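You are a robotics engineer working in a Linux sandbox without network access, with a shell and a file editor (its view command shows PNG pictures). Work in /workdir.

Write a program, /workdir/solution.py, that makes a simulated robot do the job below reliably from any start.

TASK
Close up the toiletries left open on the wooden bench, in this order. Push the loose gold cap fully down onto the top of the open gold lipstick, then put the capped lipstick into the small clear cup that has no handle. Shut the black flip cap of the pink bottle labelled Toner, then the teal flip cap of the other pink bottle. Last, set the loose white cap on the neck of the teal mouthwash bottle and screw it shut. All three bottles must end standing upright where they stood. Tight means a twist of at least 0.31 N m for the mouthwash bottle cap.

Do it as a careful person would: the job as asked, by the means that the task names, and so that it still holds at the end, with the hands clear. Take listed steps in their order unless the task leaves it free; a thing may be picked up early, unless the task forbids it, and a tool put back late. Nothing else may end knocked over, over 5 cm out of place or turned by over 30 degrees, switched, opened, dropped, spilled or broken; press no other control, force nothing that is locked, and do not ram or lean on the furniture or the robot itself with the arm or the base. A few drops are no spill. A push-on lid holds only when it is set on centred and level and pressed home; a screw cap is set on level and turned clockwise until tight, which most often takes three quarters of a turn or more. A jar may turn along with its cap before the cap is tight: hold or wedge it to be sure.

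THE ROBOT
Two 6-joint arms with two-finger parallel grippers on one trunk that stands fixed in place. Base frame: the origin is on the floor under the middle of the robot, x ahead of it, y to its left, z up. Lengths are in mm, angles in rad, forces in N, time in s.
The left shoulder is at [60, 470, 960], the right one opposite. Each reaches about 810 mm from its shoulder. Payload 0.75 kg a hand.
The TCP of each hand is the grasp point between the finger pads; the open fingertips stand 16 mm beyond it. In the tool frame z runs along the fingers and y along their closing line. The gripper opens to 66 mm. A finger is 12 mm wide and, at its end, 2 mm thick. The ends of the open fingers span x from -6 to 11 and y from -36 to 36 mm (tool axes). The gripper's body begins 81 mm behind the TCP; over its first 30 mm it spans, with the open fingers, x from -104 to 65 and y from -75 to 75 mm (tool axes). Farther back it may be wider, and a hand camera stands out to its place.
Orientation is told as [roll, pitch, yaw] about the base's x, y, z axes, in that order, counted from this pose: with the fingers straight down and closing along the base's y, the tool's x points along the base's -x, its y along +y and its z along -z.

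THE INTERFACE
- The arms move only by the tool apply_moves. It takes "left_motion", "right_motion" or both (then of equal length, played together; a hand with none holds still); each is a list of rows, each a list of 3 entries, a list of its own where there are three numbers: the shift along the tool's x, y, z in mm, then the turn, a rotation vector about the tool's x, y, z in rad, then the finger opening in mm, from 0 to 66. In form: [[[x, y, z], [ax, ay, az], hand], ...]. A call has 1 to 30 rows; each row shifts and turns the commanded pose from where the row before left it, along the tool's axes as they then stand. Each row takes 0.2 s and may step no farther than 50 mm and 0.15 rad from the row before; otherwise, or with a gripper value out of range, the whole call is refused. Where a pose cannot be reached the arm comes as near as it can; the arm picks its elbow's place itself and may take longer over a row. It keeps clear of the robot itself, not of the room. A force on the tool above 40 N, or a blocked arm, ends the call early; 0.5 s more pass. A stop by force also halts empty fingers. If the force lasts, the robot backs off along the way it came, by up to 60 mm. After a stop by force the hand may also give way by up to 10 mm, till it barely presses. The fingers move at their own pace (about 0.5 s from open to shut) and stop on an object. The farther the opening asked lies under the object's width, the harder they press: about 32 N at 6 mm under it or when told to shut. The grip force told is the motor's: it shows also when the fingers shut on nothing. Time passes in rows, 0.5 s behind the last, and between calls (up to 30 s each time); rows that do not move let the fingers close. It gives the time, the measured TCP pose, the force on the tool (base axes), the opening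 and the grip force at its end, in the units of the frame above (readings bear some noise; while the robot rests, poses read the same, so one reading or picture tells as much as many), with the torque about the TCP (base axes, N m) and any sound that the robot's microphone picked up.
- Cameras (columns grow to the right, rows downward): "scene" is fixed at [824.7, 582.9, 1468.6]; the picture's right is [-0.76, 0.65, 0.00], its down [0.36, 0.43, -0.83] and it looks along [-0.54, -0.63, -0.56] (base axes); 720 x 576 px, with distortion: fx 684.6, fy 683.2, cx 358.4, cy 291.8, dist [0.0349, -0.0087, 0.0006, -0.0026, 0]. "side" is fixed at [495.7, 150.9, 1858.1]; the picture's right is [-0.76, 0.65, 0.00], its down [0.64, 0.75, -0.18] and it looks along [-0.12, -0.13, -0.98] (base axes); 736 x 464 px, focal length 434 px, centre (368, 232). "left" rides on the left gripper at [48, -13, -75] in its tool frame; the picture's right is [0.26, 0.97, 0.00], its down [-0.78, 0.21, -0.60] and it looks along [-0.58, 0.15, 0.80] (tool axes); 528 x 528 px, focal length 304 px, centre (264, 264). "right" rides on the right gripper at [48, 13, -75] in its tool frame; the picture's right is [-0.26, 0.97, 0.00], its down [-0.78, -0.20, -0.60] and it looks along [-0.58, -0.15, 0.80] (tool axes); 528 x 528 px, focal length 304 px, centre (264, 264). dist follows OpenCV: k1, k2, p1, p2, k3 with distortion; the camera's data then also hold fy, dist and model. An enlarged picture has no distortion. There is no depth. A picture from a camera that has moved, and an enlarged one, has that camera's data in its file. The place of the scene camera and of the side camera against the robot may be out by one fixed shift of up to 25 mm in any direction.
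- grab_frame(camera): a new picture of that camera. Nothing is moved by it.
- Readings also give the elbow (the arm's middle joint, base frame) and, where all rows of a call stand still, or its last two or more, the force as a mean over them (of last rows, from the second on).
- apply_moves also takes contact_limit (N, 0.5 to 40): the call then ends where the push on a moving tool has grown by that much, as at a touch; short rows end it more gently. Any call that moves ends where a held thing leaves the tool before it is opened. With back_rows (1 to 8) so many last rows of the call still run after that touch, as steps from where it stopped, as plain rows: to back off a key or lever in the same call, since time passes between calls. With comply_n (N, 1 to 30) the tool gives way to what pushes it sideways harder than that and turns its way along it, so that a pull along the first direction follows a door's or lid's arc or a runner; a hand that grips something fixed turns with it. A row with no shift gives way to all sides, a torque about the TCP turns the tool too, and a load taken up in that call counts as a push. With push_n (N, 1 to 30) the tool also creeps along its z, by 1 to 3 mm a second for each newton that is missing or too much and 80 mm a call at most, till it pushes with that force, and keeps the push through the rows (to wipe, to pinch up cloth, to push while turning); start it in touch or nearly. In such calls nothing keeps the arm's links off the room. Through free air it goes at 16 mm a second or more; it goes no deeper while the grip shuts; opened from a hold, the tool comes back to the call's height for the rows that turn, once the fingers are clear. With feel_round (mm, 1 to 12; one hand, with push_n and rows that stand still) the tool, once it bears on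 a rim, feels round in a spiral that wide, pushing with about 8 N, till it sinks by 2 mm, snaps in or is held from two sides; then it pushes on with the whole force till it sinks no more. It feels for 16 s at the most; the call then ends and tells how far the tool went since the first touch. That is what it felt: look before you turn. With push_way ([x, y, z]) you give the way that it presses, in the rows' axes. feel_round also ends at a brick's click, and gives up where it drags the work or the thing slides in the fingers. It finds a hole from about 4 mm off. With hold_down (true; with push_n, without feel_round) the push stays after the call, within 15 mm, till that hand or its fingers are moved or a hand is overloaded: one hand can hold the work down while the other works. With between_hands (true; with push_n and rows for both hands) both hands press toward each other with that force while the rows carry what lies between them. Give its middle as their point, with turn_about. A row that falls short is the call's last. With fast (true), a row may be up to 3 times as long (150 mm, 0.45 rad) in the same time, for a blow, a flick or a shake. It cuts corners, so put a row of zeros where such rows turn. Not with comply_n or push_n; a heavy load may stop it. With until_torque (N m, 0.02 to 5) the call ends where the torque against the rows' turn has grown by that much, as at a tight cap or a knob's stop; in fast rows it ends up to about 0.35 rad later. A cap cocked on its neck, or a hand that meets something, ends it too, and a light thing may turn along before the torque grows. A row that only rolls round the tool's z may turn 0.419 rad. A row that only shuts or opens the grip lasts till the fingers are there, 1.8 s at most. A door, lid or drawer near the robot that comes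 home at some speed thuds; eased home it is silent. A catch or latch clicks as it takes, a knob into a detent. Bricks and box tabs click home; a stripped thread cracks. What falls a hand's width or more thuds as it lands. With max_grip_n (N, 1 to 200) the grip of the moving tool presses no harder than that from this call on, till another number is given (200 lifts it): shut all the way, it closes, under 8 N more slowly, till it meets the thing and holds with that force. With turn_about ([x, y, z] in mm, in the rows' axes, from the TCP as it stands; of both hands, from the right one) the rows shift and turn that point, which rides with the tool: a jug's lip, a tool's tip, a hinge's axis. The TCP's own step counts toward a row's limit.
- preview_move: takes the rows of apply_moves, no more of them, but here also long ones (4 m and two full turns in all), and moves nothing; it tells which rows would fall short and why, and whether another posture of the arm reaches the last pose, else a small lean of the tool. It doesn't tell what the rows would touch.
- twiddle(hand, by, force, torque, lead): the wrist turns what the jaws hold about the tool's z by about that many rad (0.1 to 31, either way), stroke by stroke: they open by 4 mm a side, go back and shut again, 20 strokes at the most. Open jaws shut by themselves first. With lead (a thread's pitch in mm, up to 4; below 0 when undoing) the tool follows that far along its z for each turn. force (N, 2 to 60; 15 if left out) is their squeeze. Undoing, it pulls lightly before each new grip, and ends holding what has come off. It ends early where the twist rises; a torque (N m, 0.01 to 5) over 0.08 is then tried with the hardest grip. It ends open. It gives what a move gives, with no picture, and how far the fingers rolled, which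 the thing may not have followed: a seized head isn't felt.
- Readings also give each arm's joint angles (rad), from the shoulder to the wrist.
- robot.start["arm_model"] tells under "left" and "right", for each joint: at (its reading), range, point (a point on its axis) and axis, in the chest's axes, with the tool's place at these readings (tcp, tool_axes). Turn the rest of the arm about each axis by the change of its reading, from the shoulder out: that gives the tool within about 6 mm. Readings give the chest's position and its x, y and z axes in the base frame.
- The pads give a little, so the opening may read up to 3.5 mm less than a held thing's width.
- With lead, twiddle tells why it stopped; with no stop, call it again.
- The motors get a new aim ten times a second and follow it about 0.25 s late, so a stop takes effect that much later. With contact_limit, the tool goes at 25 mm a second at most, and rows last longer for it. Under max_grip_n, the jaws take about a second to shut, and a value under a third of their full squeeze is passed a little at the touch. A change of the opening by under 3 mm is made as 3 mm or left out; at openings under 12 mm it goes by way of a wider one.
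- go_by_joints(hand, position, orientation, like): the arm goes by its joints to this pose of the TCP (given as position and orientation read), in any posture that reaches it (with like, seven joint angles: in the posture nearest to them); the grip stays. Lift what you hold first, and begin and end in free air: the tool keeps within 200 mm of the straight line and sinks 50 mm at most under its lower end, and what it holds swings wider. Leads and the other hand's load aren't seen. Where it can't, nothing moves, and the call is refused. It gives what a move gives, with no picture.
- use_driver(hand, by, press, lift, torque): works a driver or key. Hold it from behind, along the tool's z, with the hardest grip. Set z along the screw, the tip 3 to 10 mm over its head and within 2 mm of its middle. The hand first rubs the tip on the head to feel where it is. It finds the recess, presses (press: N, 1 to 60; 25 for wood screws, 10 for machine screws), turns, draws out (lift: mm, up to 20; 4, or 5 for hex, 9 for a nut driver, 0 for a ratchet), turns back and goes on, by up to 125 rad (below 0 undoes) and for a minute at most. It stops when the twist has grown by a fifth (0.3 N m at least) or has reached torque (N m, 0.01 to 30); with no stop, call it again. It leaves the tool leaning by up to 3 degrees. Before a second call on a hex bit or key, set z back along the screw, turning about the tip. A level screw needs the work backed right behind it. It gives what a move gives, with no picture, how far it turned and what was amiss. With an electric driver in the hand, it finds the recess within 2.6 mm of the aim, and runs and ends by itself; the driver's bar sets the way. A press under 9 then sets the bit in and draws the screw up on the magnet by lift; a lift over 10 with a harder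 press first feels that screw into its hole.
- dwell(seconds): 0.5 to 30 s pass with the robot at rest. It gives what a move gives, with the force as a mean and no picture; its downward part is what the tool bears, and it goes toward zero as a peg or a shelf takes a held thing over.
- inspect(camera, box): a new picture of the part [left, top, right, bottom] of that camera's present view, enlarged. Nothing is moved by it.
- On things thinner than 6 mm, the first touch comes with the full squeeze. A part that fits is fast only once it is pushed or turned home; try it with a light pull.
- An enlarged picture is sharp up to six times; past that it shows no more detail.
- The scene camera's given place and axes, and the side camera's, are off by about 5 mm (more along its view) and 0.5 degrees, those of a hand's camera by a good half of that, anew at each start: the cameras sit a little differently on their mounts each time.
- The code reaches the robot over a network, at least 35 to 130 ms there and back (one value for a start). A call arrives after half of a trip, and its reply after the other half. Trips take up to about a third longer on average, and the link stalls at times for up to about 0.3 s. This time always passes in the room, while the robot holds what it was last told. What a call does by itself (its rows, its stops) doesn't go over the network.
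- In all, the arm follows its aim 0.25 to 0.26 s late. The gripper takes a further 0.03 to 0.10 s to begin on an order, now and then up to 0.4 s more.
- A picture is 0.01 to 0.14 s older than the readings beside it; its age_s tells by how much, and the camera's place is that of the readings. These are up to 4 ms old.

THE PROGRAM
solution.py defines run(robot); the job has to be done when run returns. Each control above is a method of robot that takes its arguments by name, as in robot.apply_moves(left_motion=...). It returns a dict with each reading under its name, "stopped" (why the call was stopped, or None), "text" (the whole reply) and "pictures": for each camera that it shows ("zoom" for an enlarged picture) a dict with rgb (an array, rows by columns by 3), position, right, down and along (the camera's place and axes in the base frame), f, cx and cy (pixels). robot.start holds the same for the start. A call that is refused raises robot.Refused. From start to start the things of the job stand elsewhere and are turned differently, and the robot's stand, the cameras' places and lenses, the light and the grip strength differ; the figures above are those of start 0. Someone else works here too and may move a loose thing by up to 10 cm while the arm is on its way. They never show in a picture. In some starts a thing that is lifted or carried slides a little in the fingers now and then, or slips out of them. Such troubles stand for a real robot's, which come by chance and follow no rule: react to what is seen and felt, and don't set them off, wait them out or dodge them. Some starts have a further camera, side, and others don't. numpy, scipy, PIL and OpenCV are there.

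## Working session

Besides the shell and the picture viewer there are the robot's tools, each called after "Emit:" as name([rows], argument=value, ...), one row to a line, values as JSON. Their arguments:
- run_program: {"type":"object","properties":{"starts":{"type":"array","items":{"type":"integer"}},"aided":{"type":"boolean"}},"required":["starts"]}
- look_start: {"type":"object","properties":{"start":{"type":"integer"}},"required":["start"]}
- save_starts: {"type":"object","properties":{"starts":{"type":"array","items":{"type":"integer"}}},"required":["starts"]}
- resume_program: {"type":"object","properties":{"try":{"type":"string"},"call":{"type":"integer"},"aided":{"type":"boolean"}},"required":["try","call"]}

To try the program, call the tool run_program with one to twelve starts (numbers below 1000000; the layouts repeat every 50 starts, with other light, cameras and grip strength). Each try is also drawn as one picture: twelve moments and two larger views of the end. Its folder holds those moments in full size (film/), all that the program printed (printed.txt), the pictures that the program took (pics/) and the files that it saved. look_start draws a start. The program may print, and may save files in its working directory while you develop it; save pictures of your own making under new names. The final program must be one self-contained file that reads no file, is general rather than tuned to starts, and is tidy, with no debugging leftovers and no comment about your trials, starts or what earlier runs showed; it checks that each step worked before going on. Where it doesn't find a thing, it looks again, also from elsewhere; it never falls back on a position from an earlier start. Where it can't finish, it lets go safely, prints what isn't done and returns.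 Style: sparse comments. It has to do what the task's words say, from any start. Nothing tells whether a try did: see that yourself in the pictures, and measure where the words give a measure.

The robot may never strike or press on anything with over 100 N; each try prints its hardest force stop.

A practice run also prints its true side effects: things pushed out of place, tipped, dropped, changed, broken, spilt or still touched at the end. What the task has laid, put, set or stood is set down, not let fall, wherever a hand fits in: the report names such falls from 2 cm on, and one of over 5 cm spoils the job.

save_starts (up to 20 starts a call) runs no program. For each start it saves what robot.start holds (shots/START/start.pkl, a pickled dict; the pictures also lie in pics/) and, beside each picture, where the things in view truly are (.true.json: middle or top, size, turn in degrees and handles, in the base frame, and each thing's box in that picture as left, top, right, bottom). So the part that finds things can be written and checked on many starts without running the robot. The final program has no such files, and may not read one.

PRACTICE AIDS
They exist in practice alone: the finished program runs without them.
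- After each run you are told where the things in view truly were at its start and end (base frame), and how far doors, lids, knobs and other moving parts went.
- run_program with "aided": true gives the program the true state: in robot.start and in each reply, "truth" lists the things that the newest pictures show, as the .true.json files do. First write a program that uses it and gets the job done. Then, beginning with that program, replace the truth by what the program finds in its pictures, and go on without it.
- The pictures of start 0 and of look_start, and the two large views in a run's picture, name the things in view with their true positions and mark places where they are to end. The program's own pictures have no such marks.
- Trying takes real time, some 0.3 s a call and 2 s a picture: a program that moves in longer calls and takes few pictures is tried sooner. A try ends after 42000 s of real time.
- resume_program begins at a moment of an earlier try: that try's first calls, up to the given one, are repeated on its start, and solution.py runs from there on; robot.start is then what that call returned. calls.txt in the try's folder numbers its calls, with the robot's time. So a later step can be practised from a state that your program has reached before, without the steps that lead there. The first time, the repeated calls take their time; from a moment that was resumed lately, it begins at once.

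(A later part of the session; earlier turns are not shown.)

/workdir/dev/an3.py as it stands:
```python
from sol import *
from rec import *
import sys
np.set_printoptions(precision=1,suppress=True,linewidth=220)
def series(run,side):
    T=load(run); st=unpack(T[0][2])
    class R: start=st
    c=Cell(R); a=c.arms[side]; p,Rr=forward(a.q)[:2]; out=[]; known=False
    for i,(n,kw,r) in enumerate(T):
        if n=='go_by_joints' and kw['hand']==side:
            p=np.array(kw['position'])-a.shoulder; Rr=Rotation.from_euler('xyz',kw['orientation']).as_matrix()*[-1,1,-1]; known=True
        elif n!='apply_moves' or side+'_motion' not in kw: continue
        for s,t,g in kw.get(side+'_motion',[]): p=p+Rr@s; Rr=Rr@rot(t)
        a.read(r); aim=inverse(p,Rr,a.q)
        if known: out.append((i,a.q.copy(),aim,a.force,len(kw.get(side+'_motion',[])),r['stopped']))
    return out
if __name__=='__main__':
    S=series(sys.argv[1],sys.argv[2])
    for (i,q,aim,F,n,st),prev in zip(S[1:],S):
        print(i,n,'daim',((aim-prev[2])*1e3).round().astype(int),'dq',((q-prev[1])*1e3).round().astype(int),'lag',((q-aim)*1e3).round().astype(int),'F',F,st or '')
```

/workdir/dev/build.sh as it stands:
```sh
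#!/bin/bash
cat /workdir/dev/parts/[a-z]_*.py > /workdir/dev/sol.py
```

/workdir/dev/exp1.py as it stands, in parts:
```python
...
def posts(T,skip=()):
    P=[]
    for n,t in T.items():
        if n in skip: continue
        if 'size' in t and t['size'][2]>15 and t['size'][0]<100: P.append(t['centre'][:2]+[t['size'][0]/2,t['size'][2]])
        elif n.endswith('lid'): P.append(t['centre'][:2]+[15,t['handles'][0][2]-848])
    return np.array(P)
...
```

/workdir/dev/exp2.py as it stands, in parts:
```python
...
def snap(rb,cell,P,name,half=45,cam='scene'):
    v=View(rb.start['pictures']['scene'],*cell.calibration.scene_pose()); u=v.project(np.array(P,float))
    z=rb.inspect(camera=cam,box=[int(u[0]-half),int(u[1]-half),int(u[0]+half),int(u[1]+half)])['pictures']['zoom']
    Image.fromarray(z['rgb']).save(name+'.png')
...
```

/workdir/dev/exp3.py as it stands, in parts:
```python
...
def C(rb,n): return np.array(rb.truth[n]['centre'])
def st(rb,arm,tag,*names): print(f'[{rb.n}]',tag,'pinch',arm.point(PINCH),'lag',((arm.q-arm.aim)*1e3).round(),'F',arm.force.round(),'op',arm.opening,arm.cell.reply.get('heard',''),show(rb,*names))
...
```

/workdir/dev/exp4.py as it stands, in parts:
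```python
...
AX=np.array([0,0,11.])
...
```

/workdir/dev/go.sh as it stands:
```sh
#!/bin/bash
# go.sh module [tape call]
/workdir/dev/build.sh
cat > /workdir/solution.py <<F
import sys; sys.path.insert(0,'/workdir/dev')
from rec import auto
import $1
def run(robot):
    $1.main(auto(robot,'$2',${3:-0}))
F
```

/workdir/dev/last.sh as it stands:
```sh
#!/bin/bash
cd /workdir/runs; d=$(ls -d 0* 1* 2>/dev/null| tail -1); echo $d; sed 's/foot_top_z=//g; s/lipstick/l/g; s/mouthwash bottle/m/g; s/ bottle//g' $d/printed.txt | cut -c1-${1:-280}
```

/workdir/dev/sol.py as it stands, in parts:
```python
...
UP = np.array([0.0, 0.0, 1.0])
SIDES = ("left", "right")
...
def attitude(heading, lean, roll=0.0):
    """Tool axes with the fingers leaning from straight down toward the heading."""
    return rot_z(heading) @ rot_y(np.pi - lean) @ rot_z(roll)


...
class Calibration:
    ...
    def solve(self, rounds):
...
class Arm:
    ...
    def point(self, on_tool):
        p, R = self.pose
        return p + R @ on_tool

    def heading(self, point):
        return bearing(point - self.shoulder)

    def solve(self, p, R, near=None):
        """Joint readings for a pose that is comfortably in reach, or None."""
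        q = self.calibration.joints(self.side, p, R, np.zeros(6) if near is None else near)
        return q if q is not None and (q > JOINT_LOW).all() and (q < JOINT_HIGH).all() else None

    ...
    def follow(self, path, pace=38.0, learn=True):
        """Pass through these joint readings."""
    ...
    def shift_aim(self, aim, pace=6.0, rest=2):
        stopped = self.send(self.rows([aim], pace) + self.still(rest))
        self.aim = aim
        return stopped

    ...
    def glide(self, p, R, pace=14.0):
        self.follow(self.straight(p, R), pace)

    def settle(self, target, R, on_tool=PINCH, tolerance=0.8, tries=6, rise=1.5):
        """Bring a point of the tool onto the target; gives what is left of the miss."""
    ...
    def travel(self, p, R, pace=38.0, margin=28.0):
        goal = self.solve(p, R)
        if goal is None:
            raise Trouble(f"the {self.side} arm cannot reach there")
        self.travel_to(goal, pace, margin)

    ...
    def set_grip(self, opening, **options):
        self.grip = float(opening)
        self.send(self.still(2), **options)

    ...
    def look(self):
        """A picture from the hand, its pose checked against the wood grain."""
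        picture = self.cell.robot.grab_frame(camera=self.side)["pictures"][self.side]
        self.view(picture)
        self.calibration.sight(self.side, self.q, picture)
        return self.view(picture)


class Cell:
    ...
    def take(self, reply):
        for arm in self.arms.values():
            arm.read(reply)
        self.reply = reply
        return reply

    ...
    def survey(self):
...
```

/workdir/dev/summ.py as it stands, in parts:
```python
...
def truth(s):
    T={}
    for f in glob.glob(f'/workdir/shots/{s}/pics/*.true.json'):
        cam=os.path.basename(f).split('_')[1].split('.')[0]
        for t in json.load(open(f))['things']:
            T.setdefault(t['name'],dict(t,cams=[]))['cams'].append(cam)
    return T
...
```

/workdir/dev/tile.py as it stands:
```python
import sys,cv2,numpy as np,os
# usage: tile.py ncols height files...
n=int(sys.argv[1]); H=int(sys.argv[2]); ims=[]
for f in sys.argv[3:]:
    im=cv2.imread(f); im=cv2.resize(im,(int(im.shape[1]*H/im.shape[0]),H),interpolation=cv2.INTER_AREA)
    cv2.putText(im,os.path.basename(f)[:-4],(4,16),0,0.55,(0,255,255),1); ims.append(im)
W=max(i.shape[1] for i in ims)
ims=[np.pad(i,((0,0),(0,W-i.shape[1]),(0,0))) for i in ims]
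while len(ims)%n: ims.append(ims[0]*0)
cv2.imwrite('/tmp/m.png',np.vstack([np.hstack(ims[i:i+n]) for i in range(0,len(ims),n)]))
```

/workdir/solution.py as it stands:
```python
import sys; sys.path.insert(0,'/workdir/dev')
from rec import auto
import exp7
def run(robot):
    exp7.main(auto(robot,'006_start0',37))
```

```bash
cd /workdir/dev; cat > exp8.py <<'E'
from exp4 import *
from an3 import series
def jump(rb,run):
    cell=Cell(rb); cell.survey(); print()
    while rb.n<rb.upto:
        nm,kw,_=rb.tape[rb.n+1]; r=getattr(rb,nm)(**kw)
        if 'left_position' in r: cell.take(r)
        for s in SIDES:
            if s+'_motion' in kw: cell.arms[s].grip=kw[s+'_motion'][-1][2]
    for s in SIDES:
        S=[x for x in series(run,s) if x[0]<=rb.upto]
        if S: cell.arms[s].aim=S[-1][2]
    return cell
def main(rb):
    cell=jump(rb,'012_start0'); arm=cell.arms['right']; L=cell.arms['left']; N=('mouthwash bottle cap','mouthwash bottle')
    st(rb,arm,'resumed',*N); bot=C(rb,N[1])
    arm.shift_aim(arm.q-np.array([0,20,4,0,4,0])*1e-3); st(rb,arm,'unloaded',*N)
    arm.set_grip(45); st(rb,arm,'open',*N); p,Rn=arm.pose; arm.glide(p+40*UP,Rn); arm.look(); snap(rb,cell,bot+80*UP,'c5'); st(rb,arm,'up',*N)
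    bot=C(rb,N[1]); h=bot*[1,1,0]+UP*(850+90); on=np.array([3,0,6.])
    R=attitude(L.heading(h),1.4); cell.posts=posts(rb.truth)
    L.travel(h-R[:,2]*60-R@on,R); L.glide(h-R[:,2]*25-R@on,R,6); print(L.settle(h-R[:,2]*25,R,on)); L.look()
    L.glide(h-R@on,R,6); print(L.settle(h,R,on)); st(rb,L,'around',*N); L.set_grip(0); L.look(); st(rb,L,'held',*N)
    cap=C(rb,N[0]); R=attitude(arm.heading(cap),0,0); g=cap+UP*1
    arm.glide(g+35*UP-R@AX,R); arm.look(); arm.glide(g-R@AX,R,6); print(arm.settle(g,R,AX,0.5)); arm.look(); st(rb,arm,'around cap',*N)
    print('MARK',rb.n)
    for i in range(4):
        r=cell.take(rb.twiddle(hand='right',by=3.0,force=20,torque=0.4,lead=3)); print(r['text'][:300],'...',r['text'][-500:]); arm.look(); snap(rb,cell,bot+80*UP,f't{i}'); st(rb,arm,f'turn {i} M {arm.moment}',*N)
    print([k for k in r if 'left' not in k],rb.truth[N[0]])
E
./go.sh exp8 012_start0 107; sed -n 105,109p ../runs/012_start0/calls.txt
```

```text
105 198.7 s grab_frame
106 202.7 s apply_moves
107 204.2 s apply_moves
108 204.4 s grab_frame
109 209.1 s apply_moves
```

Emit:
resume_program(try="012_start0", call=107, aided=true)

```text
start 0: the program ran to its end; ended at 390 s after 37 calls; force stops 0; side effects: mouthwash is still touched; mouthwash/cap is still touched; picture: runs/015_start0/film.png
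truly, at the start (base frame, mm): lipstick middle [403.0, 67.0, 884.0], turned -78.0 degrees; rinsing cup middle [539.0, 305.0, 898.0], turned -80.0 degrees; toner bottle lid middle [563.0, 30.0, 1009.0], turned to 100.0 degrees (shut 0.0, open 150.0); cleanser bottle lid middle [496.0, -200.0, 1016.0], turned to 100.0 degrees (shut 0.0, open 150.0); mouthwash bottle middle [332.0, -113.0, 934.0], turned -174.0 degrees; mouthwash bottle cap middle [380.0, -190.0, 858.0], turned 90.0 degrees; lipstick cap middle [420.0, 220.0, 873.0], turned 90.0 degrees; cleanser bottle middle [520.0, -200.0, 924.0], turned 90.0 degrees; toner bottle middle [540.0, 30.0, 921.0], turned -90.0 degrees; bath thermometer power button middle [585.0, 172.0, 865.0], slid to -0.0 (shut 0.0, open 2.0); bath thermometer middle [585.0, 90.0, 857.0], turned -90.0 degrees; nail buffer middle [610.0, -110.0, 861.0], turned 82.0 degrees
truly, at the end (base frame, mm): lipstick middle [403.0, 67.0, 884.0], turned -78.0 degrees; rinsing cup middle [539.0, 305.0, 898.0], turned -80.0 degrees; toner bottle lid middle [563.0, 30.0, 1009.0], turned to 100.0 degrees (shut 0.0, open 150.0); cleanser bottle lid middle [496.0, -200.0, 1016.0], turned to 100.0 degrees (shut 0.0, open 150.0); mouthwash bottle middle [336.0, -111.0, 947.0], turned -170.0 degrees; mouthwash bottle cap middle [337.0, -111.0, 1026.0], turned -151.0 degrees; cleanser bottle middle [520.0, -200.0, 924.0], turned 90.0 degrees; toner bottle middle [540.0, 30.0, 921.0], turned -90.0 degrees; nail buffer middle [610.0, -110.0, 861.0], turned 82.0 degrees; lipstick cap middle [420.0, 220.0, 873.0], turned 90.0 degrees; blusher brush middle [600.0, -340.0, 863.0], turned 95.0 degrees; bath thermometer middle [585.0, 90.0, 857.0], turned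 -90.0 degrees; comb middle [690.0, -130.0, 852.0], turned 93.0 degrees; bath thermometer power button middle [585.0, 172.0, 865.0], slid to -0.0 (shut 0.0, open 2.0); foundation brush middle [660.0, -340.0, 860.0], turned 95.0 degrees
truly, parts that move: toner bottle lid turns from 0 (shut) to 150 (open) degrees: 100 at the start, 100 to 100 on the way, 100 at the end; cleanser bottle lid turns from 0 (shut) to 150 (open) degrees: 100 at the start, 100 to 100 on the way, 100 at the end; bath thermometer power button slides from 0 (shut) to 2 (open) mm: -0 at the start, -0 to -0 on the way, -0 at the end
ip_force: 31.2
left_joint angles: [1.114, 0.562, 0.0, 1.709, 0.009, -0.545, -0.026]
left_elbow: [153.0, 280.8, ... 3.0, 280.8, 1182.0]
right_position: [334.0, -109.5, 1029.2]
right_orientation: [-0.06, 0.029, -2.164]
right_contact_force: [-7.4, -6.1, -1.0]
right_moment: [0.14, -0.46, 0.03]
right_opening: 28.5
right_grip_force: 18.6
right_joint angles: [0.894, 0.307, 0.0, 1.262, 0.061, 1.546, 3.056]
right_elbow: [152.0, -354.9, 1228.1]
chest position: [0.1, -0.0, 960.0]
chest axes: [[1.0, 0.0, 0.0], [0.0, 1.0, 0.0], [0.0, 0.0, 1.0]]
fingers rolled: 0.052
strokes: 3
stopped: the arm has no room for the strokes
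[141] turn 2 M [ 0.1 -0.5  0. ] pinch [ 336.  -109.8 1015.5] lag [  -2.   26.   39.   11.  -34. 3093.] F [-7. -6. -1.] op 28.5  mouthwash bottle cap: c[ 338. -110. 1025.] tilt=1 yaw=-151.0 foot_top_z=[1017.0, 1034.0] | mouthwash bottle: c[ 337. -110.  946.] tilt=1 yaw=-170.0 foot_top_z=[861.0, 1030.0]
   [142] stopped: the arm has no room for the strokes
time_s: 389.0
left_position: [341.3, -101.7, 958.7]
left_orientation: [0.136, -1.417, -1.25]
left_contact_force: [0.0, -0.9, -3.0]
left_moment: [-0.09, -0.01, -0.11]
left_opening: 55.7
left_grip_force: 30.8
left_joint angles: [1.115, 0.562, 0.0, 1.709, 0.007, -0.546, -0.028]
left_elbow: [153.0, 280. ... 53.0, 280.8, 1182.0]
right_position: [334.2, -110.1, 1029.8]
right_orientation: [-0.037, 0.068, -1.513]
right_contact_force: [8.9, 11.5, 6.2]
right_moment: [-0.23, 0.22, 0.22]
right_opening: 29.1
right_grip_force: 17.6
right_joint angles: [0.888, 0.305, 0.0, 1.262, 0.073, 1.548, 2.398]
right_elbow: [153.0, -355.8, 1227.9]
chest position: [0.1, -0.0, 960.0]
chest axes: [[1.0, 0.0, 0.0], [0.0, 1.0, 0.0], [0.0, 0.0, 1.0]]
fingers rolled: 0.052
strokes: 3
stopped: the arm has no room for the strokes
[144] turn 3 M [-0.2  0.2  0.2] pinch [ 334.1 -110.1 1016.1] lag [  -8.   24.   39.   21.  -33. 2438.] F [ 9. 12.  6.] op 29.1  mouthwash bottle cap: c[ 337. -111. 1026.] tilt=0 yaw=-151.0 foot_top_z=[1018.0, 1034.0] | mouthwash bottle: c[ 336. -111.  947.] tilt=0 yaw=-170.0 foot_top_z=[862.0, 1031.0]
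['stopped', 'text', 'time_s', 'right_position', 'right_orientation', 'right_contact_force', 'right_moment', 'right_opening', 'right_grip_force', 'right_joint angles', 'right_elbow', 'chest position', 'chest axes', 'fingers rolled', 'strokes', 'truth', 'pictures'] {'name': 'mouthwash bottle cap', 'centre': [337.0, -111.0, 1026.0], 'size': [29.0, 29.0, 16.0], 'yaw': -151.0, 'tilt': 0, 'foot_top_z': [1018.0, 1034.0]}
```

```bash
cd /workdir/dev; ./last.sh 420 | grep -v '^left_\|^chest\|^right_\(el\|jo\|ori\)'; cd ../runs/015*;  python ../../dev/tile.py 5 400 c5.png t?.png $(ls pics/*right.png | tail -5)
```

```text
015_start0
True True True True True True True True True True True True 
[107] resumed pinch [ 330.1 -113.9 1020.9] lag [ -0.  -6. -14.   1.   2.  -1.] F [ 4.  6. 19.] op 30.1  m cap: c[ 332. -112. 1017.] tilt=1 yaw=103.0 [1008.0, 1025.0] | m: c[ 332. -111.  934.] tilt=1 yaw=-174.0 [850.0, 1019.0]
[108] unloaded pinch [ 330.2 -114.6 1021.3] lag [-0. 18.  5. -2.  4. -0.] F [-4. -6. -5.] op 30.1  m cap: c[ 332. -112. 1017.] tilt=1 yaw=104.0 [1009.0, 1025.0] | m: c[ 333. -111.  934.] tilt=1 yaw=-174.0 [850.0, 1019.0]
[109] open pinch [ 330.3 -114.4 1021.7] lag [ 0. 18.  4. -3.  5. -1.] F [-4. -7. -6.] op 45.1  m cap: c[ 333. -109. 1016.] tilt=0 yaw=104.0 [1008.0, 1024.0] | m: c[ 333. -109.  934.] tilt=0 yaw=-174.0 [850.0, 1018.0]
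[112] up pinch [ 329.8 -114.3 1058.9] lag [-0. 37. 12.  2. -8.  1.] F [-1. -0. -9.] op 45.1  m cap: c[ 333. -109. 1016.] tilt=0 yaw=104.0 [1008.0, 1024.0] | m: c[ 333. -109.  934.] tilt=0 yaw=-174.0 [850.0, 1018.0]
[-0.6  0.5  0.3]
[-0.2  0.5 -1.1]
[118] around pinch [ 335.3 -114.   940.2] lag [-1. 45. 14. -2.  5.  2.] F [-0.  0. -8.] op 65.9  m cap: c[ 333. -111. 1016.] tilt=0 yaw=108.0 [1008.0, 1024.0] | m: c[ 333. -111.  934.] tilt=0 yaw=-170.0 [850.0, 1018.0]
[120] held pinch [ 335.  -114.7  942.2] lag [ 0. 44. 11.  7.  6. -5.] F [-1. -0. -4.] op 56.0  m cap: c[ 337. -109. 1017.] tilt=1 yaw=108.0 [1009.0, 1026.0] | m: c[ 336. -110.  935.] tilt=1 yaw=-170.0 [850.0, 1020.0]
[ 0.3  0.5 -0.4]
[132] around cap pinch [ 334.6 -111.8 1018.7] lag [ 4. 46. -6. -1. -2.  6.] F [14. 18.  7.] op 45.1  m cap: c[ 338. -109. 1024.] tilt=1 yaw=108.0 [1016.0, 1033.0] | m: c[ 337. -110.  942.] tilt=1 yaw=-170.0 [857.0, 1027.0]
MARK 132
time_s: 296.4
right_position: [334.1, -107.8, 1029.1]
right_contact_force: [-3.1, -3.4, -1.2]
right_mean force: [-5.29, -6.4, -2.96]
right_moment: [-0.16, 0.25, 0.04]
right_opening: 43.5
right_grip_force: 0.1
fingers rolled: 3.002
strokes: 4
[135] turn 0 M [-0.2  0.2  0. ] pinch [ 333.9 -107.7 1015.7] lag [   9.   31.   30.   -8.  -32. 2327.] F [-5. -6. -3.] op 43.5  m cap: c[ 337. -110. 1026.] tilt=0 yaw=-65.0 [1018.0, 1034.0] | m: c[ 337. -110.  945.] tilt=0 yaw=-170.0 [861.0, 1030.0]
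   [136] stopped: the arm has no room for the strokes
time_s: 336.5
right_position: [334.3, -109.1, 1028.8]
right_contact_force: [-4.7, -3.4, -0.2]
right_moment: [0.21, -0.32, 0.03]
right_opening: 28.5
right_grip_force: 17.6
fingers rolled: 2.496
strokes: 5
stopped: the arm has no room for the strokes
[138] turn 1 M [ 0.2 -0.3  0. ] pinch [ 336.3 -108.9 1014.7] lag [   1.   27.   38.    4.  -36. 3096.] F [-5. -3. -0.] op 28.5  m cap: c[ 337. -110. 1025.] tilt=1 yaw=-151.0 [1017.0, 1034.0] | m: c[ 337. -111.  946.] tilt=1 yaw=-170.0 [861.0, 1030.0]
   [139] stopped: the arm has no room for the strokes
time_s: 362.3
right_position: [334.0, -109.5, 1029.2]
right_contact_force: [-7.4, -6.1, -1.0]
right_moment: [0.14, -0.46, 0.03]
right_opening: 28.5
right_grip_force: 18.6
fingers rolled: 0.052
strokes: 3
stopped: the arm has no room for the strokes
[141] turn 2 M [ 0.1 -0.5  0. ] pinch [ 336.  -109.8 1015.5] lag [  -2.   26.   39.   11.  -34. 3093.] F [-7. -6. -1.] op 28.5  m cap: c[ 338. -110. 1025.] tilt=1 yaw=-151.0 [1017.0, 1034.0] | m: c[ 337. -110.  946.] tilt=1 yaw=-170.0 [861.0, 1030.0]
   [142] stopped: the arm has no room for the strokes
time_s: 389.0
right_position: [334.2, -110.1, 1029.8]
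right_contact_force: [8.9, 11.5, 6.2]
right_moment: [-0.23, 0.22, 0.22]
right_opening: 29.1
right_grip_force: 17.6
fingers rolled: 0.052
strokes: 3
stopped: the arm has no room for the strokes
[144] turn 3 M [-0.2  0.2  0.2] pinch [ 334.1 -110.1 1016.1] lag [  -8.   24.   39.   21.  -33. 2438.] F [ 9. 12.  6.] op 29.1  m cap: c[ 337. -111. 1026.] tilt=0 yaw=-151.0 [1018.0, 1034.0] | m: c[ 336. -111.  947.] tilt=0 yaw=-170.0 [862.0, 1031.0]
['stopped', 'text', 'time_s', 'right_position', 'right_orientation', 'right_contact_force', 'right_moment', 'right_opening', 'right_grip_force', 'right_joint angles', 'right_elbow', 'chest position', 'chest axes', 'fingers rolled', 'strokes', 'truth', 'pictures'] {'name': 'm cap', 'centre': [337.0, -111.0, 1026.0], 'size': [29.0, 29.0, 16.0], 'yaw': -151.0, 'tilt': 0, 'foot_top_z': [1018.0, 1034.0]}
```

```bash
cd /workdir/dev; cat > exp9.py <<'E'
from exp8 import *
def main(rb):
    cell=jump(rb,'015_start0'); arm=cell.arms['right']; L=cell.arms['left']; N=('mouthwash bottle cap','mouthwash bottle')
    L.shift_aim(L.q-np.array([0,14,2,0,4,0])*1e-3); st(rb,L,'L',*N)
    cap=C(rb,N[0]); bot=C(rb,N[1]); R=attitude(arm.heading(cap),0,-2.6); g=cap*[1,1,0]+UP*1017
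    p,Rn=arm.pose; arm.follow([arm.solve(g+35*UP-R@AX,R)],learn=False)
    cap=C(rb,N[0]); g=cap*[1,1,0]+UP*1017
    arm.glide(g-R@AX,R,6); print(arm.settle(g,R,AX,0.8)); arm.shift_aim(arm.q-np.array([0,15,2,0,4,0])*1e-3); arm.look(); st(rb,arm,'around cap',*N)
    arm.set_grip(0); st(rb,arm,'shut',*N)
    for i in range(24):
        d=0.4 if i<10 else 0.06
        arm.shift_aim(arm.aim+[0,0,0,0,0,d],pace=40); 
        if i%4==3: arm.look()
        st(rb,arm,f'q5 {arm.q[5]:.3f} Mz {arm.moment[2]} ML {L.moment[2]}',*N)
E
./go.sh exp9 015_start0 120; sed -n 118,122p ../runs/015_start0/calls.txt
```

```text
118 241.4 s apply_moves
119 243.1 s apply_moves
120 243.3 s grab_frame
121 250.9 s apply_moves
122 257.5 s apply_moves
```

Emit:
resume_program(try="015_start0", call=120, aided=true)

```text
start 0: the program ran to its end; ended at 314 s after 37 calls; force stops 0; side effects: mouthwash is still touched; mouthwash/cap is still touched; picture: runs/016_start0/film.png
truly, at the start (base frame, mm): lipstick middle [403.0, 67.0, 884.0], turned -78.0 degrees; rinsing cup middle [539.0, 305.0, 898.0], turned -80.0 degrees; toner bottle lid middle [563.0, 30.0, 1009.0], turned to 100.0 degrees (shut 0.0, open 150.0); cleanser bottle lid middle [496.0, -200.0, 1016.0], turned to 100.0 degrees (shut 0.0, open 150.0); mouthwash bottle middle [332.0, -113.0, 934.0], turned -174.0 degrees; mouthwash bottle cap middle [380.0, -190.0, 858.0], turned 90.0 degrees; lipstick cap middle [420.0, 220.0, 873.0], turned 90.0 degrees; cleanser bottle middle [520.0, -200.0, 924.0], turned 90.0 degrees; toner bottle middle [540.0, 30.0, 921.0], turned -90.0 degrees; bath thermometer power button middle [585.0, 172.0, 865.0], slid to -0.0 (shut 0.0, open 2.0); bath thermometer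 middle [585.0, 90.0, 857.0], turned -90.0 degrees; nail buffer middle [610.0, -110.0, 861.0], turned 82.0 degrees
truly, at the end (base frame, mm): lipstick middle [403.0, 67.0, 884.0], turned -78.0 degrees; rinsing cup middle [539.0, 305.0, 898.0], turned -80.0 degrees; toner bottle lid middle [563.0, 30.0, 1009.0], turned to 100.0 degrees (shut 0.0, open 150.0); cleanser bottle lid middle [496.0, -200.0, 1016.0], turned to 100.0 degrees (shut 0.0, open 150.0); mouthwash bottle middle [338.0, -108.0, 935.0], turned -169.0 degrees; mouthwash bottle cap middle [339.0, -109.0, 1015.0], turned -169.0 degrees; cleanser bottle middle [520.0, -200.0, 924.0], turned 90.0 degrees; toner bottle middle [540.0, 30.0, 921.0], turned -90.0 degrees; nail buffer middle [610.0, -110.0, 861.0], turned 82.0 degrees; lipstick cap middle [420.0, 220.0, 873.0], turned 90.0 degrees; blusher brush middle [600.0, -340.0, 863.0], turned 95.0 degrees; bath thermometer middle [585.0, 90.0, 857.0], turned -90.0 degrees; comb middle [690.0, -130.0, 852.0], turned 93.0 degrees; bath thermometer power button middle [585.0, 172.0, 865.0], slid to -0.0 (shut 0.0, open 2.0); foundation brush middle [660.0, -340.0, 860.0], turned 95.0 degrees
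truly, parts that move: toner bottle lid turns from 0 (shut) to 150 (open) degrees: 100 at the start, 100 to 100 on the way, 100 at the end; cleanser bottle lid turns from 0 (shut) to 150 (open) degrees: 100 at the start, 100 to 100 on the way, 100 at the end; bath thermometer power button slides from 0 (shut) to 2 (open) mm: -0 at the start, -0 to -0 on the way, -0 at the end
uthwash bottle cap: c[ 340. -108. 1015.] tilt=1 yaw=-142.0 foot_top_z=[1007.0, 1024.0] | mouthwash bottle: c[ 339. -108.  935.] tilt=1 yaw=-169.0 foot_top_z=[850.0, 1019.0]
[148] q5 1.782 Mz 0.1 ML -0.05 pinch [ 334.5 -105.2 1013.1] lag [ 1. 23. -0.  4.  5. -7.] F [-7. -9. -1.] op 27.8  mouthwash bottle cap: c[ 340. -108. 1015.] tilt=1 yaw=-145.0 foot_top_z=[1007.0, 1024.0] | mouthwash bottle: c[ 339. -108.  935.] tilt=1 yaw=-169.0 foot_top_z=[850.0, 1019.0]
[149] q5 1.844 Mz 0.07 ML -0.05 pinch [ 334.7 -105.  1013.2] lag [ 2. 24. -3.  3.  7. -5.] F [ -8. -10.  -2.] op 27.8  mouthwash bottle cap: c[ 340. -108. 1015.] tilt=1 yaw=-149.0 foot_top_z=[1007.0, 1024.0] | mouthwash bottle: c[ 339. -108.  935.] tilt=1 yaw=-169.0 foot_top_z=[850.0, 1019.0]
[150] q5 1.905 Mz 0.09 ML -0.04 pinch [ 334.9 -104.9 1013.1] lag [ 1. 24. -2.  4.  7. -5.] F [-3. -3. -0.] op 27.8  mouthwash bottle cap: c[ 340. -109. 1015.] tilt=1 yaw=-152.0 foot_top_z=[1007.0, 1024.0] | mouthwash bottle: c[ 339. -108.  935.] tilt=1 yaw=-169.0 foot_top_z=[850.0, 1019.0]
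[152] q5 1.966 Mz 0.09 ML 0.03 pinch [ 335.  -104.9 1013.3] lag [ 2. 23. -1.  3.  6. -3.] F [-1. -1. -0.] op 27.8  mouthwash bottle cap: c[ 340. -109. 1015.] tilt=1 yaw=-156.0 foot_top_z=[1007.0, 1024.0] | mouthwash bottle: c[ 339. -108.  935.] tilt=1 yaw=-169.0 foot_top_z=[850.0, 1019.0]
[153] q5 2.024 Mz 0.09 ML 0.0 pinch [ 335.4 -104.9 1012.9] lag [ 2. 24. -2.  2.  6. -5.] F [-1. -1.  0.] op 27.8  mouthwash bottle cap: c[ 339. -109. 1015.] tilt=1 yaw=-159.0 foot_top_z=[1007.0, 1023.0] | mouthwash bottle: c[ 338. -108.  935.] tilt=1 yaw=-169.0 foot_top_z=[850.0, 1019.0]
[154] q5 2.084 Mz 0.06 ML -0.02 pinch [ 335.5 -104.8 1012.7] lag [ 1. 24. -2.  4.  7. -6.] F [-1. -1. -0.] op 27.8  mouthwash bottle cap: c[ 339. -109. 1015.] tilt=1 yaw=-162.0 foot_top_z=[1007.0, 1023.0] | mouthwash bottle: c[ 338. -108.  935.] tilt=1 yaw=-169.0 foot_top_z=[850.0, 1019.0]
[155] q5 2.143 Mz 0.07 ML -0.01 pinch [ 335.7 -105.  1012.4] lag [ 1. 24. -0.  3.  5. -7.] F [-2. -2. -0.] op 27.8  mouthwash bottle cap: c[ 339. -109. 1015.] tilt=1 yaw=-166.0 foot_top_z=[1007.0, 1023.0] | mouthwash bottle: c[ 338. -108.  935.] tilt=1 yaw=-169.0 foot_top_z=[850.0, 1019.0]
[157] q5 2.204 Mz 0.05 ML -0.01 pinch [ 335.7 -104.9 1013. ] lag [ 1. 23. -0.  4.  5. -5.] F [-2. -2.  0.] op 27.8  mouthwash bottle cap: c[ 339. -109. 1015.] tilt=1 yaw=-169.0 foot_top_z=[1007.0, 1023.0] | mouthwash bottle: c[ 338. -108.  935.] tilt=1 yaw=-169.0 foot_top_z=[850.0, 1019.0]
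```

```bash
cd /workdir/dev; ./last.sh 420 | head -12
```

```text
016_start0
True True True True True True True True True True True True 
[121] L pinch [ 337.7 -114.4  944.2] lag [ 2. 10.  1.  1.  5. -2.] F [ 2. -2.  3.] op 56.0  m cap: c[ 338. -109. 1021.] tilt=1 yaw=108.0 [1012.0, 1029.0] | m: c[ 337. -110.  938.] tilt=1 yaw=-170.0 [854.0, 1023.0]
[-0.3 -0.3  0.9]
[126] around cap pinch [ 340.2 -107.2 1014.5] lag [ 1. 14.  6.  0. -3.  0.] F [-5. -7. -3.] op 45.1  m cap: c[ 337. -109. 1018.] tilt=1 yaw=108.0 [1009.0, 1026.0] | m: c[ 336. -109.  935.] tilt=1 yaw=-170.0 [851.0, 1020.0]
[127] shut pinch [ 341.  -106.9 1015.4] lag [ 0. 18. -2. -1.  3. -1.] F [-5. -7. -1.] op 28.2  m cap: c[ 337. -108. 1018.] tilt=1 yaw=108.0 [1010.0, 1026.0] | m: c[ 336. -109.  935.] tilt=1 yaw=-170.0 [850.0, 1019.0]
[128] q5 -2.228 Mz 0.06 ML -0.03 pinch [ 341.8 -108.8 1015.3] lag [-1. 18. -2. -4.  3.  3.] F [ 0. -1.  2.] op 28.2  m cap: c[ 338. -107. 1018.] tilt=1 yaw=85.0 [1010.0, 1026.0] | m: c[ 336. -109.  934.] tilt=1 yaw=-170.0 [850.0, 1019.0]
[129] q5 -1.831 Mz 0.02 ML 0.02 pinch [ 342.  -110.5 1015.1] lag [-2. 18. -1. -3.  3. -0.] F [-2. -5.  2.] op 28.2  m cap: c[ 339. -107. 1018.] tilt=1 yaw=62.0 [1010.0, 1026.0] | m: c[ 337. -109.  935.] tilt=1 yaw=-170.0 [850.0, 1019.0]
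[130] q5 -1.436 Mz 0.04 ML 0.04 pinch [ 341.6 -111.7 1015. ] lag [-3. 18. -1. -4.  4. -5.] F [-0. -2.  1.] op 28.2  m cap: c[ 339. -107. 1018.] tilt=1 yaw=39.0 [1010.0, 1026.0] | m: c[ 338. -108.  935.] tilt=2 yaw=-169.0 [849.0, 1020.0]
[132] q5 -1.039 Mz 0.06 ML 0.03 pinch [ 340.2 -112.3 1014.2] lag [-3. 17.  2. -3.  2. -8.] F [2. 1. 3.] op 27.8  m cap: c[ 340. -106. 1017.] tilt=1 yaw=16.0 [1009.0, 1026.0] | m: c[ 339. -108.  935.] tilt=1 yaw=-169.0 [850.0, 1020.0]
[133] q5 -0.639 Mz 0.07 ML -0.02 pinch [ 338.8 -112.8 1013.7] lag [-3. 19. -0. -2.  6. -8.] F [ -9. -13.  -2.] op 27.8  m cap: c[ 341. -106. 1017.] tilt=1 yaw=-7.0 [1008.0, 1025.0] | m: c[ 339. -107.  935.] tilt=1 yaw=-169.0 [850.0, 1020.0]
[134] q5 -0.233 Mz 0.08 ML -0.06 pinch [ 337.3 -112.1 1013.6] lag [-1. 19.  0. -5.  5. -2.] F [-5. -8.  0.] op 27.8  m cap: c[ 341. -106. 1017.] tilt=1 yaw=-30.0 [1008.0, 1025.0] | m: c[ 340. -107.  935.] tilt=1 yaw=-169.0 [850.0, 1020.0]
```

```bash
cd /workdir/dev; cat > exp9.py <<'E'
from exp8 import *
def main(rb):
    cell=jump(rb,'016_start0'); arm=cell.arms['right']; L=cell.arms['left']; N=('mouthwash bottle cap','mouthwash bottle')
    def s(tag): print(rb.n,tag,f'q5 {arm.q[5]:.3f} lag5 {(arm.q-arm.aim)[5]*1e3:.0f} Mz {arm.moment[2]} ML {L.moment[2]} op {arm.opening} gf {cell.reply["right_grip_force"]}',arm.point(AX),cell.reply.get('heard',''),C(rb,N[0]),rb.truth[N[0]]['yaw'],rb.truth[N[1]]['yaw'],rb.truth[N[1]]['tilt'])
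    arm.set_grip(40); s('open'); arm.shift_aim(arm.aim-[0,0,0,0,0,3.0],pace=40); s('back'); arm.set_grip(0); s('shut')
    for i in range(34):
        arm.shift_aim(arm.aim+[0,0,0,0,0,0.1],pace=40); s('')
    arm.look()
E
./go.sh exp9 016_start0 157
```

```text
(no output)
```

Emit:
resume_program(try="016_start0", call=157, aided=true)

```text
start 0: the program ran to its end; ended at 380 s after 38 calls; force stops 0; side effects: mouthwash is still touched; mouthwash/cap is still touched; picture: runs/017_start0/film.png
truly, at the start (base frame, mm): lipstick middle [403.0, 67.0, 884.0], turned -78.0 degrees; rinsing cup middle [539.0, 305.0, 898.0], turned -80.0 degrees; toner bottle lid middle [563.0, 30.0, 1009.0], turned to 100.0 degrees (shut 0.0, open 150.0); cleanser bottle lid middle [496.0, -200.0, 1016.0], turned to 100.0 degrees (shut 0.0, open 150.0); mouthwash bottle middle [332.0, -113.0, 934.0], turned -174.0 degrees; mouthwash bottle cap middle [380.0, -190.0, 858.0], turned 90.0 degrees; lipstick cap middle [420.0, 220.0, 873.0], turned 90.0 degrees; cleanser bottle middle [520.0, -200.0, 924.0], turned 90.0 degrees; toner bottle middle [540.0, 30.0, 921.0], turned -90.0 degrees; bath thermometer power button middle [585.0, 172.0, 865.0], slid to -0.0 (shut 0.0, open 2.0); bath thermometer middle [585.0, 90.0, 857.0], turned -90.0 degrees; nail buffer middle [610.0, -110.0, 861.0], turned 82.0 degrees
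truly, at the end (base frame, mm): lipstick middle [403.0, 67.0, 884.0], turned -78.0 degrees; rinsing cup middle [539.0, 305.0, 898.0], turned -80.0 degrees; toner bottle lid middle [563.0, 30.0, 1009.0], turned to 100.0 degrees (shut 0.0, open 150.0); cleanser bottle lid middle [496.0, -200.0, 1016.0], turned to 100.0 degrees (shut 0.0, open 150.0); mouthwash bottle middle [344.0, -105.0, 937.0], turned -170.0 degrees; mouthwash bottle cap middle [340.0, -91.0, 1015.0], turned 106.0 degrees; cleanser bottle middle [520.0, -200.0, 924.0], turned 90.0 degrees; toner bottle middle [540.0, 30.0, 921.0], turned -90.0 degrees; nail buffer middle [610.0, -110.0, 861.0], turned 82.0 degrees; lipstick cap middle [420.0, 220.0, 873.0], turned 90.0 degrees; blusher brush middle [600.0, -340.0, 863.0], turned 95.0 degrees; bath thermometer middle [585.0, 90.0, 857.0], turned -90.0 degrees; comb middle [690.0, -130.0, 852.0], turned 93.0 degrees; bath thermometer power button middle [585.0, 172.0, 865.0], slid to -0.0 (shut 0.0, open 2.0); foundation brush middle [660.0, -340.0, 860.0], turned 95.0 degrees
truly, parts that move: toner bottle lid turns from 0 (shut) to 150 (open) degrees: 100 at the start, 100 to 100 on the way, 100 at the end; cleanser bottle lid turns from 0 (shut) to 150 (open) degrees: 100 at the start, 100 to 100 on the way, 100 at the end; bath thermometer power button slides from 0 (shut) to 2 (open) mm: -0 at the start, -0 to -0 on the way, -0 at the end
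28 Mz 0.51 ML -0.39 op 27.8 gf 32.3 [ 338.3 -108.3 1012.2]  [ 336. -108. 1014.] 117.0 -170.0 1
175  q5 0.672 lag5 -37 Mz 0.56 ML -0.47 op 27.8 gf 31.7 [ 338.3 -108.4 1012.3]  [ 336. -108. 1014.] 114.0 -170.0 1
176  q5 0.764 lag5 -45 Mz 0.66 ML -0.54 op 27.8 gf 32.5 [ 338.6 -108.6 1012.2]  [ 336. -108. 1014.] 110.0 -170.0 1
177  q5 0.866 lag5 -43 Mz 0.73 ML -0.62 op 27.8 gf 32.9 [ 339. -109. 1012.]  [ 336. -108. 1014.] 105.0 -170.0 1
178  q5 0.966 lag5 -44 Mz 0.72 ML -0.58 op 28.2 gf 32.2 [ 339.8 -109.8 1012.3]  [ 335. -108. 1014.] 105.0 -170.0 1
179  q5 1.075 lag5 -34 Mz 0.59 ML -0.47 op 28.2 gf 32.2 [ 340.9 -110.4 1012. ]  [ 335. -108. 1014.] 105.0 -170.0 1
180  q5 1.180 lag5 -29 Mz 0.48 ML -0.38 op 27.8 gf 31.6 [ 341.8 -111.4 1012.3]  [ 335. -108. 1014.] 105.0 -170.0 1
181  q5 1.272 lag5 -37 Mz 0.61 ML -0.47 op 27.8 gf 32.1 [ 341.5 -111.4 1012.3]  [ 336. -107. 1014.] 105.0 -170.0 1
182  q5 1.369 lag5 -40 Mz 0.73 ML -0.56 op 27.8 gf 31.5 [ 342.2 -111.9 1012.2]  [ 336. -107. 1014.] 105.0 -170.0 1
183  q5 1.485 lag5 -24 Mz 0.37 ML -0.32 op 27.5 gf 31.9 [ 343.5 -113.6 1012.5]  [ 337. -107. 1014.] 106.0 -170.0 2
184  q5 1.575 lag5 -34 Mz 0.52 ML -0.48 op 27.2 gf 31.9 [ 343.9 -114.8 1012.7]  [ 337. -106. 1014.] 106.0 -170.0 2
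185  q5 1.671 lag5 -38 Mz 0.53 ML -0.32 op 26.9 gf 32.6 [ 345.3 -115.5 1012.7]  [ 337. -105. 1014.] 106.0 -170.0 2
186  q5 1.784 lag5 -25 Mz 0.4 ML -0.2 op 25.6 gf 31.9 [ 346.4 -116.7 1013.2]  [ 339. -104. 1014.] 106.0 -170.0 3
187  q5 1.879 lag5 -30 Mz 0.5 ML -0.2 op 24.6 gf 31.4 [ 346.9 -117.3 1013.5]  [ 340. -103. 1014.] 106.0 -170.0 3
188  q5 1.996 lag5 -13 Mz 0.22 ML 0.0 op 23.0 gf 31.9 [ 346.8 -119.  1013.7]  [ 341. -102. 1015.] 106.0 -170.0 4
189  q5 2.088 lag5 -21 Mz 0.27 ML -0.04 op 21.1 gf 31.9 [ 346.7 -119.2 1014. ]  [ 342. -100. 1015.] 106.0 -170.0 5
190  q5 2.207 lag5 -2 Mz 0.07 ML 0.11 op 18.6 gf 32.1 [ 346.8 -119.3 1014.3]  [ 344.  -98. 1015.] 107.0 -169.0 5
   [191] stopped: stopped in row 3 (right hand): the held thing left the tool; the commanded pose is now the measured one
191  q5 2.302 lag5 -7 Mz 0.0 ML -0.01 op 0.0 gf 24.7 [ 345.1 -116.  1014.4]  [ 340.  -91. 1015.] 106.0 -170.0 11
192  q5 2.400 lag5 -9 Mz 0.0 ML 0.01 op 0.0 gf 25.1 [ 345.  -116.4 1014.3]  [ 340.  -91. 1015.] 106.0 -170.0 11
193  q5 2.494 lag5 -15 Mz 0.07 ML -0.09 op 0.0 gf 25.4 [ 344.4 -117.  1014.2]  [ 340.  -91. 1015.] 106.0 -170.0 11
194  q5 2.597 lag5 -12 Mz 0.02 ML 0.06 op 0.0 gf 24.7 [ 344.3 -117.3 1014.3]  [ 340.  -91. 1015.] 106.0 -170.0 11
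```

```bash
cd /workdir/dev; ./last.sh 420 | head -16
```

```text
017_start0
True True True True True True True True True True True True 
158 open q5 2.208 lag5 -1 Mz 0.04 ML 0.04 op 40.0 gf 0.0 [ 337.8 -106.  1012.5]  [ 339. -109. 1015.] -169.0 -169.0 1
159 back q5 -0.783 lag5 8 Mz -0.05 ML 0.02 op 40.0 gf 0.1 [ 338.2 -107.2 1012.7]  [ 339. -109. 1015.] -169.0 -169.0 1
160 shut q5 -0.785 lag5 5 Mz -0.04 ML 0.08 op 28.2 gf 32.2 [ 337.7 -107.  1012.8]  [ 340. -108. 1015.] -169.0 -169.0 1
161  q5 -0.693 lag5 -2 Mz 0.07 ML 0.03 op 28.2 gf 31.8 [ 337.6 -107.  1012.6]  [ 339. -109. 1015.] -174.0 -169.0 1
162  q5 -0.590 lag5 0 Mz 0.09 ML 0.04 op 28.2 gf 32.0 [ 337.7 -107.  1012.5]  [ 339. -109. 1015.] 180.0 -169.0 1
163  q5 -0.494 lag5 -4 Mz 0.06 ML 0.02 op 28.2 gf 32.1 [ 337.8 -107.1 1012.4]  [ 339. -109. 1015.] 174.0 -169.0 1
164  q5 -0.395 lag5 -5 Mz 0.08 ML 0.01 op 28.2 gf 32.2 [ 337.9 -107.2 1012.3]  [ 339. -109. 1014.] 168.0 -169.0 1
165  q5 -0.292 lag5 -2 Mz 0.1 ML 0.05 op 28.2 gf 31.7 [ 337.9 -107.3 1012.3]  [ 339. -109. 1014.] 163.0 -170.0 1
166  q5 -0.191 lag5 -0 Mz 0.04 ML 0.02 op 28.2 gf 31.8 [ 338.1 -107.4 1012.2]  [ 338. -109. 1014.] 157.0 -170.0 1
167  q5 -0.091 lag5 -1 Mz 0.1 ML 0.03 op 28.2 gf 32.1 [ 338.  -107.5 1012.1]  [ 338. -109. 1014.] 151.0 -170.0 0
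168  q5 0.006 lag5 -3 Mz 0.08 ML 0.01 op 28.2 gf 32.0 [ 338.3 -107.8 1012.3]  [ 338. -109. 1014.] 145.0 -170.0 0
169  q5 0.106 lag5 -4 Mz 0.05 ML 0.01 op 28.2 gf 32.1 [ 338.4 -108.  1012.3]  [ 338. -109. 1014.] 140.0 -170.0 0
170  q5 0.205 lag5 -4 Mz 0.13 ML -0.02 op 28.2 gf 32.4 [ 338.4 -108.1 1012.3]  [ 338. -109. 1014.] 134.0 -170.0 0
171  q5 0.299 lag5 -10 Mz 0.22 ML -0.17 op 28.2 gf 32.5 [ 338.2 -108.3 1012.3]  [ 338. -109. 1014.] 129.0 -170.0 0
```

```bash
cd /workdir/runs/006_start0/pics; python ../../../dev/tile.py 6 330 $(ls *left.png | tail -6) $(ls *right.png | tail -6)
```

```text
(no output)
```

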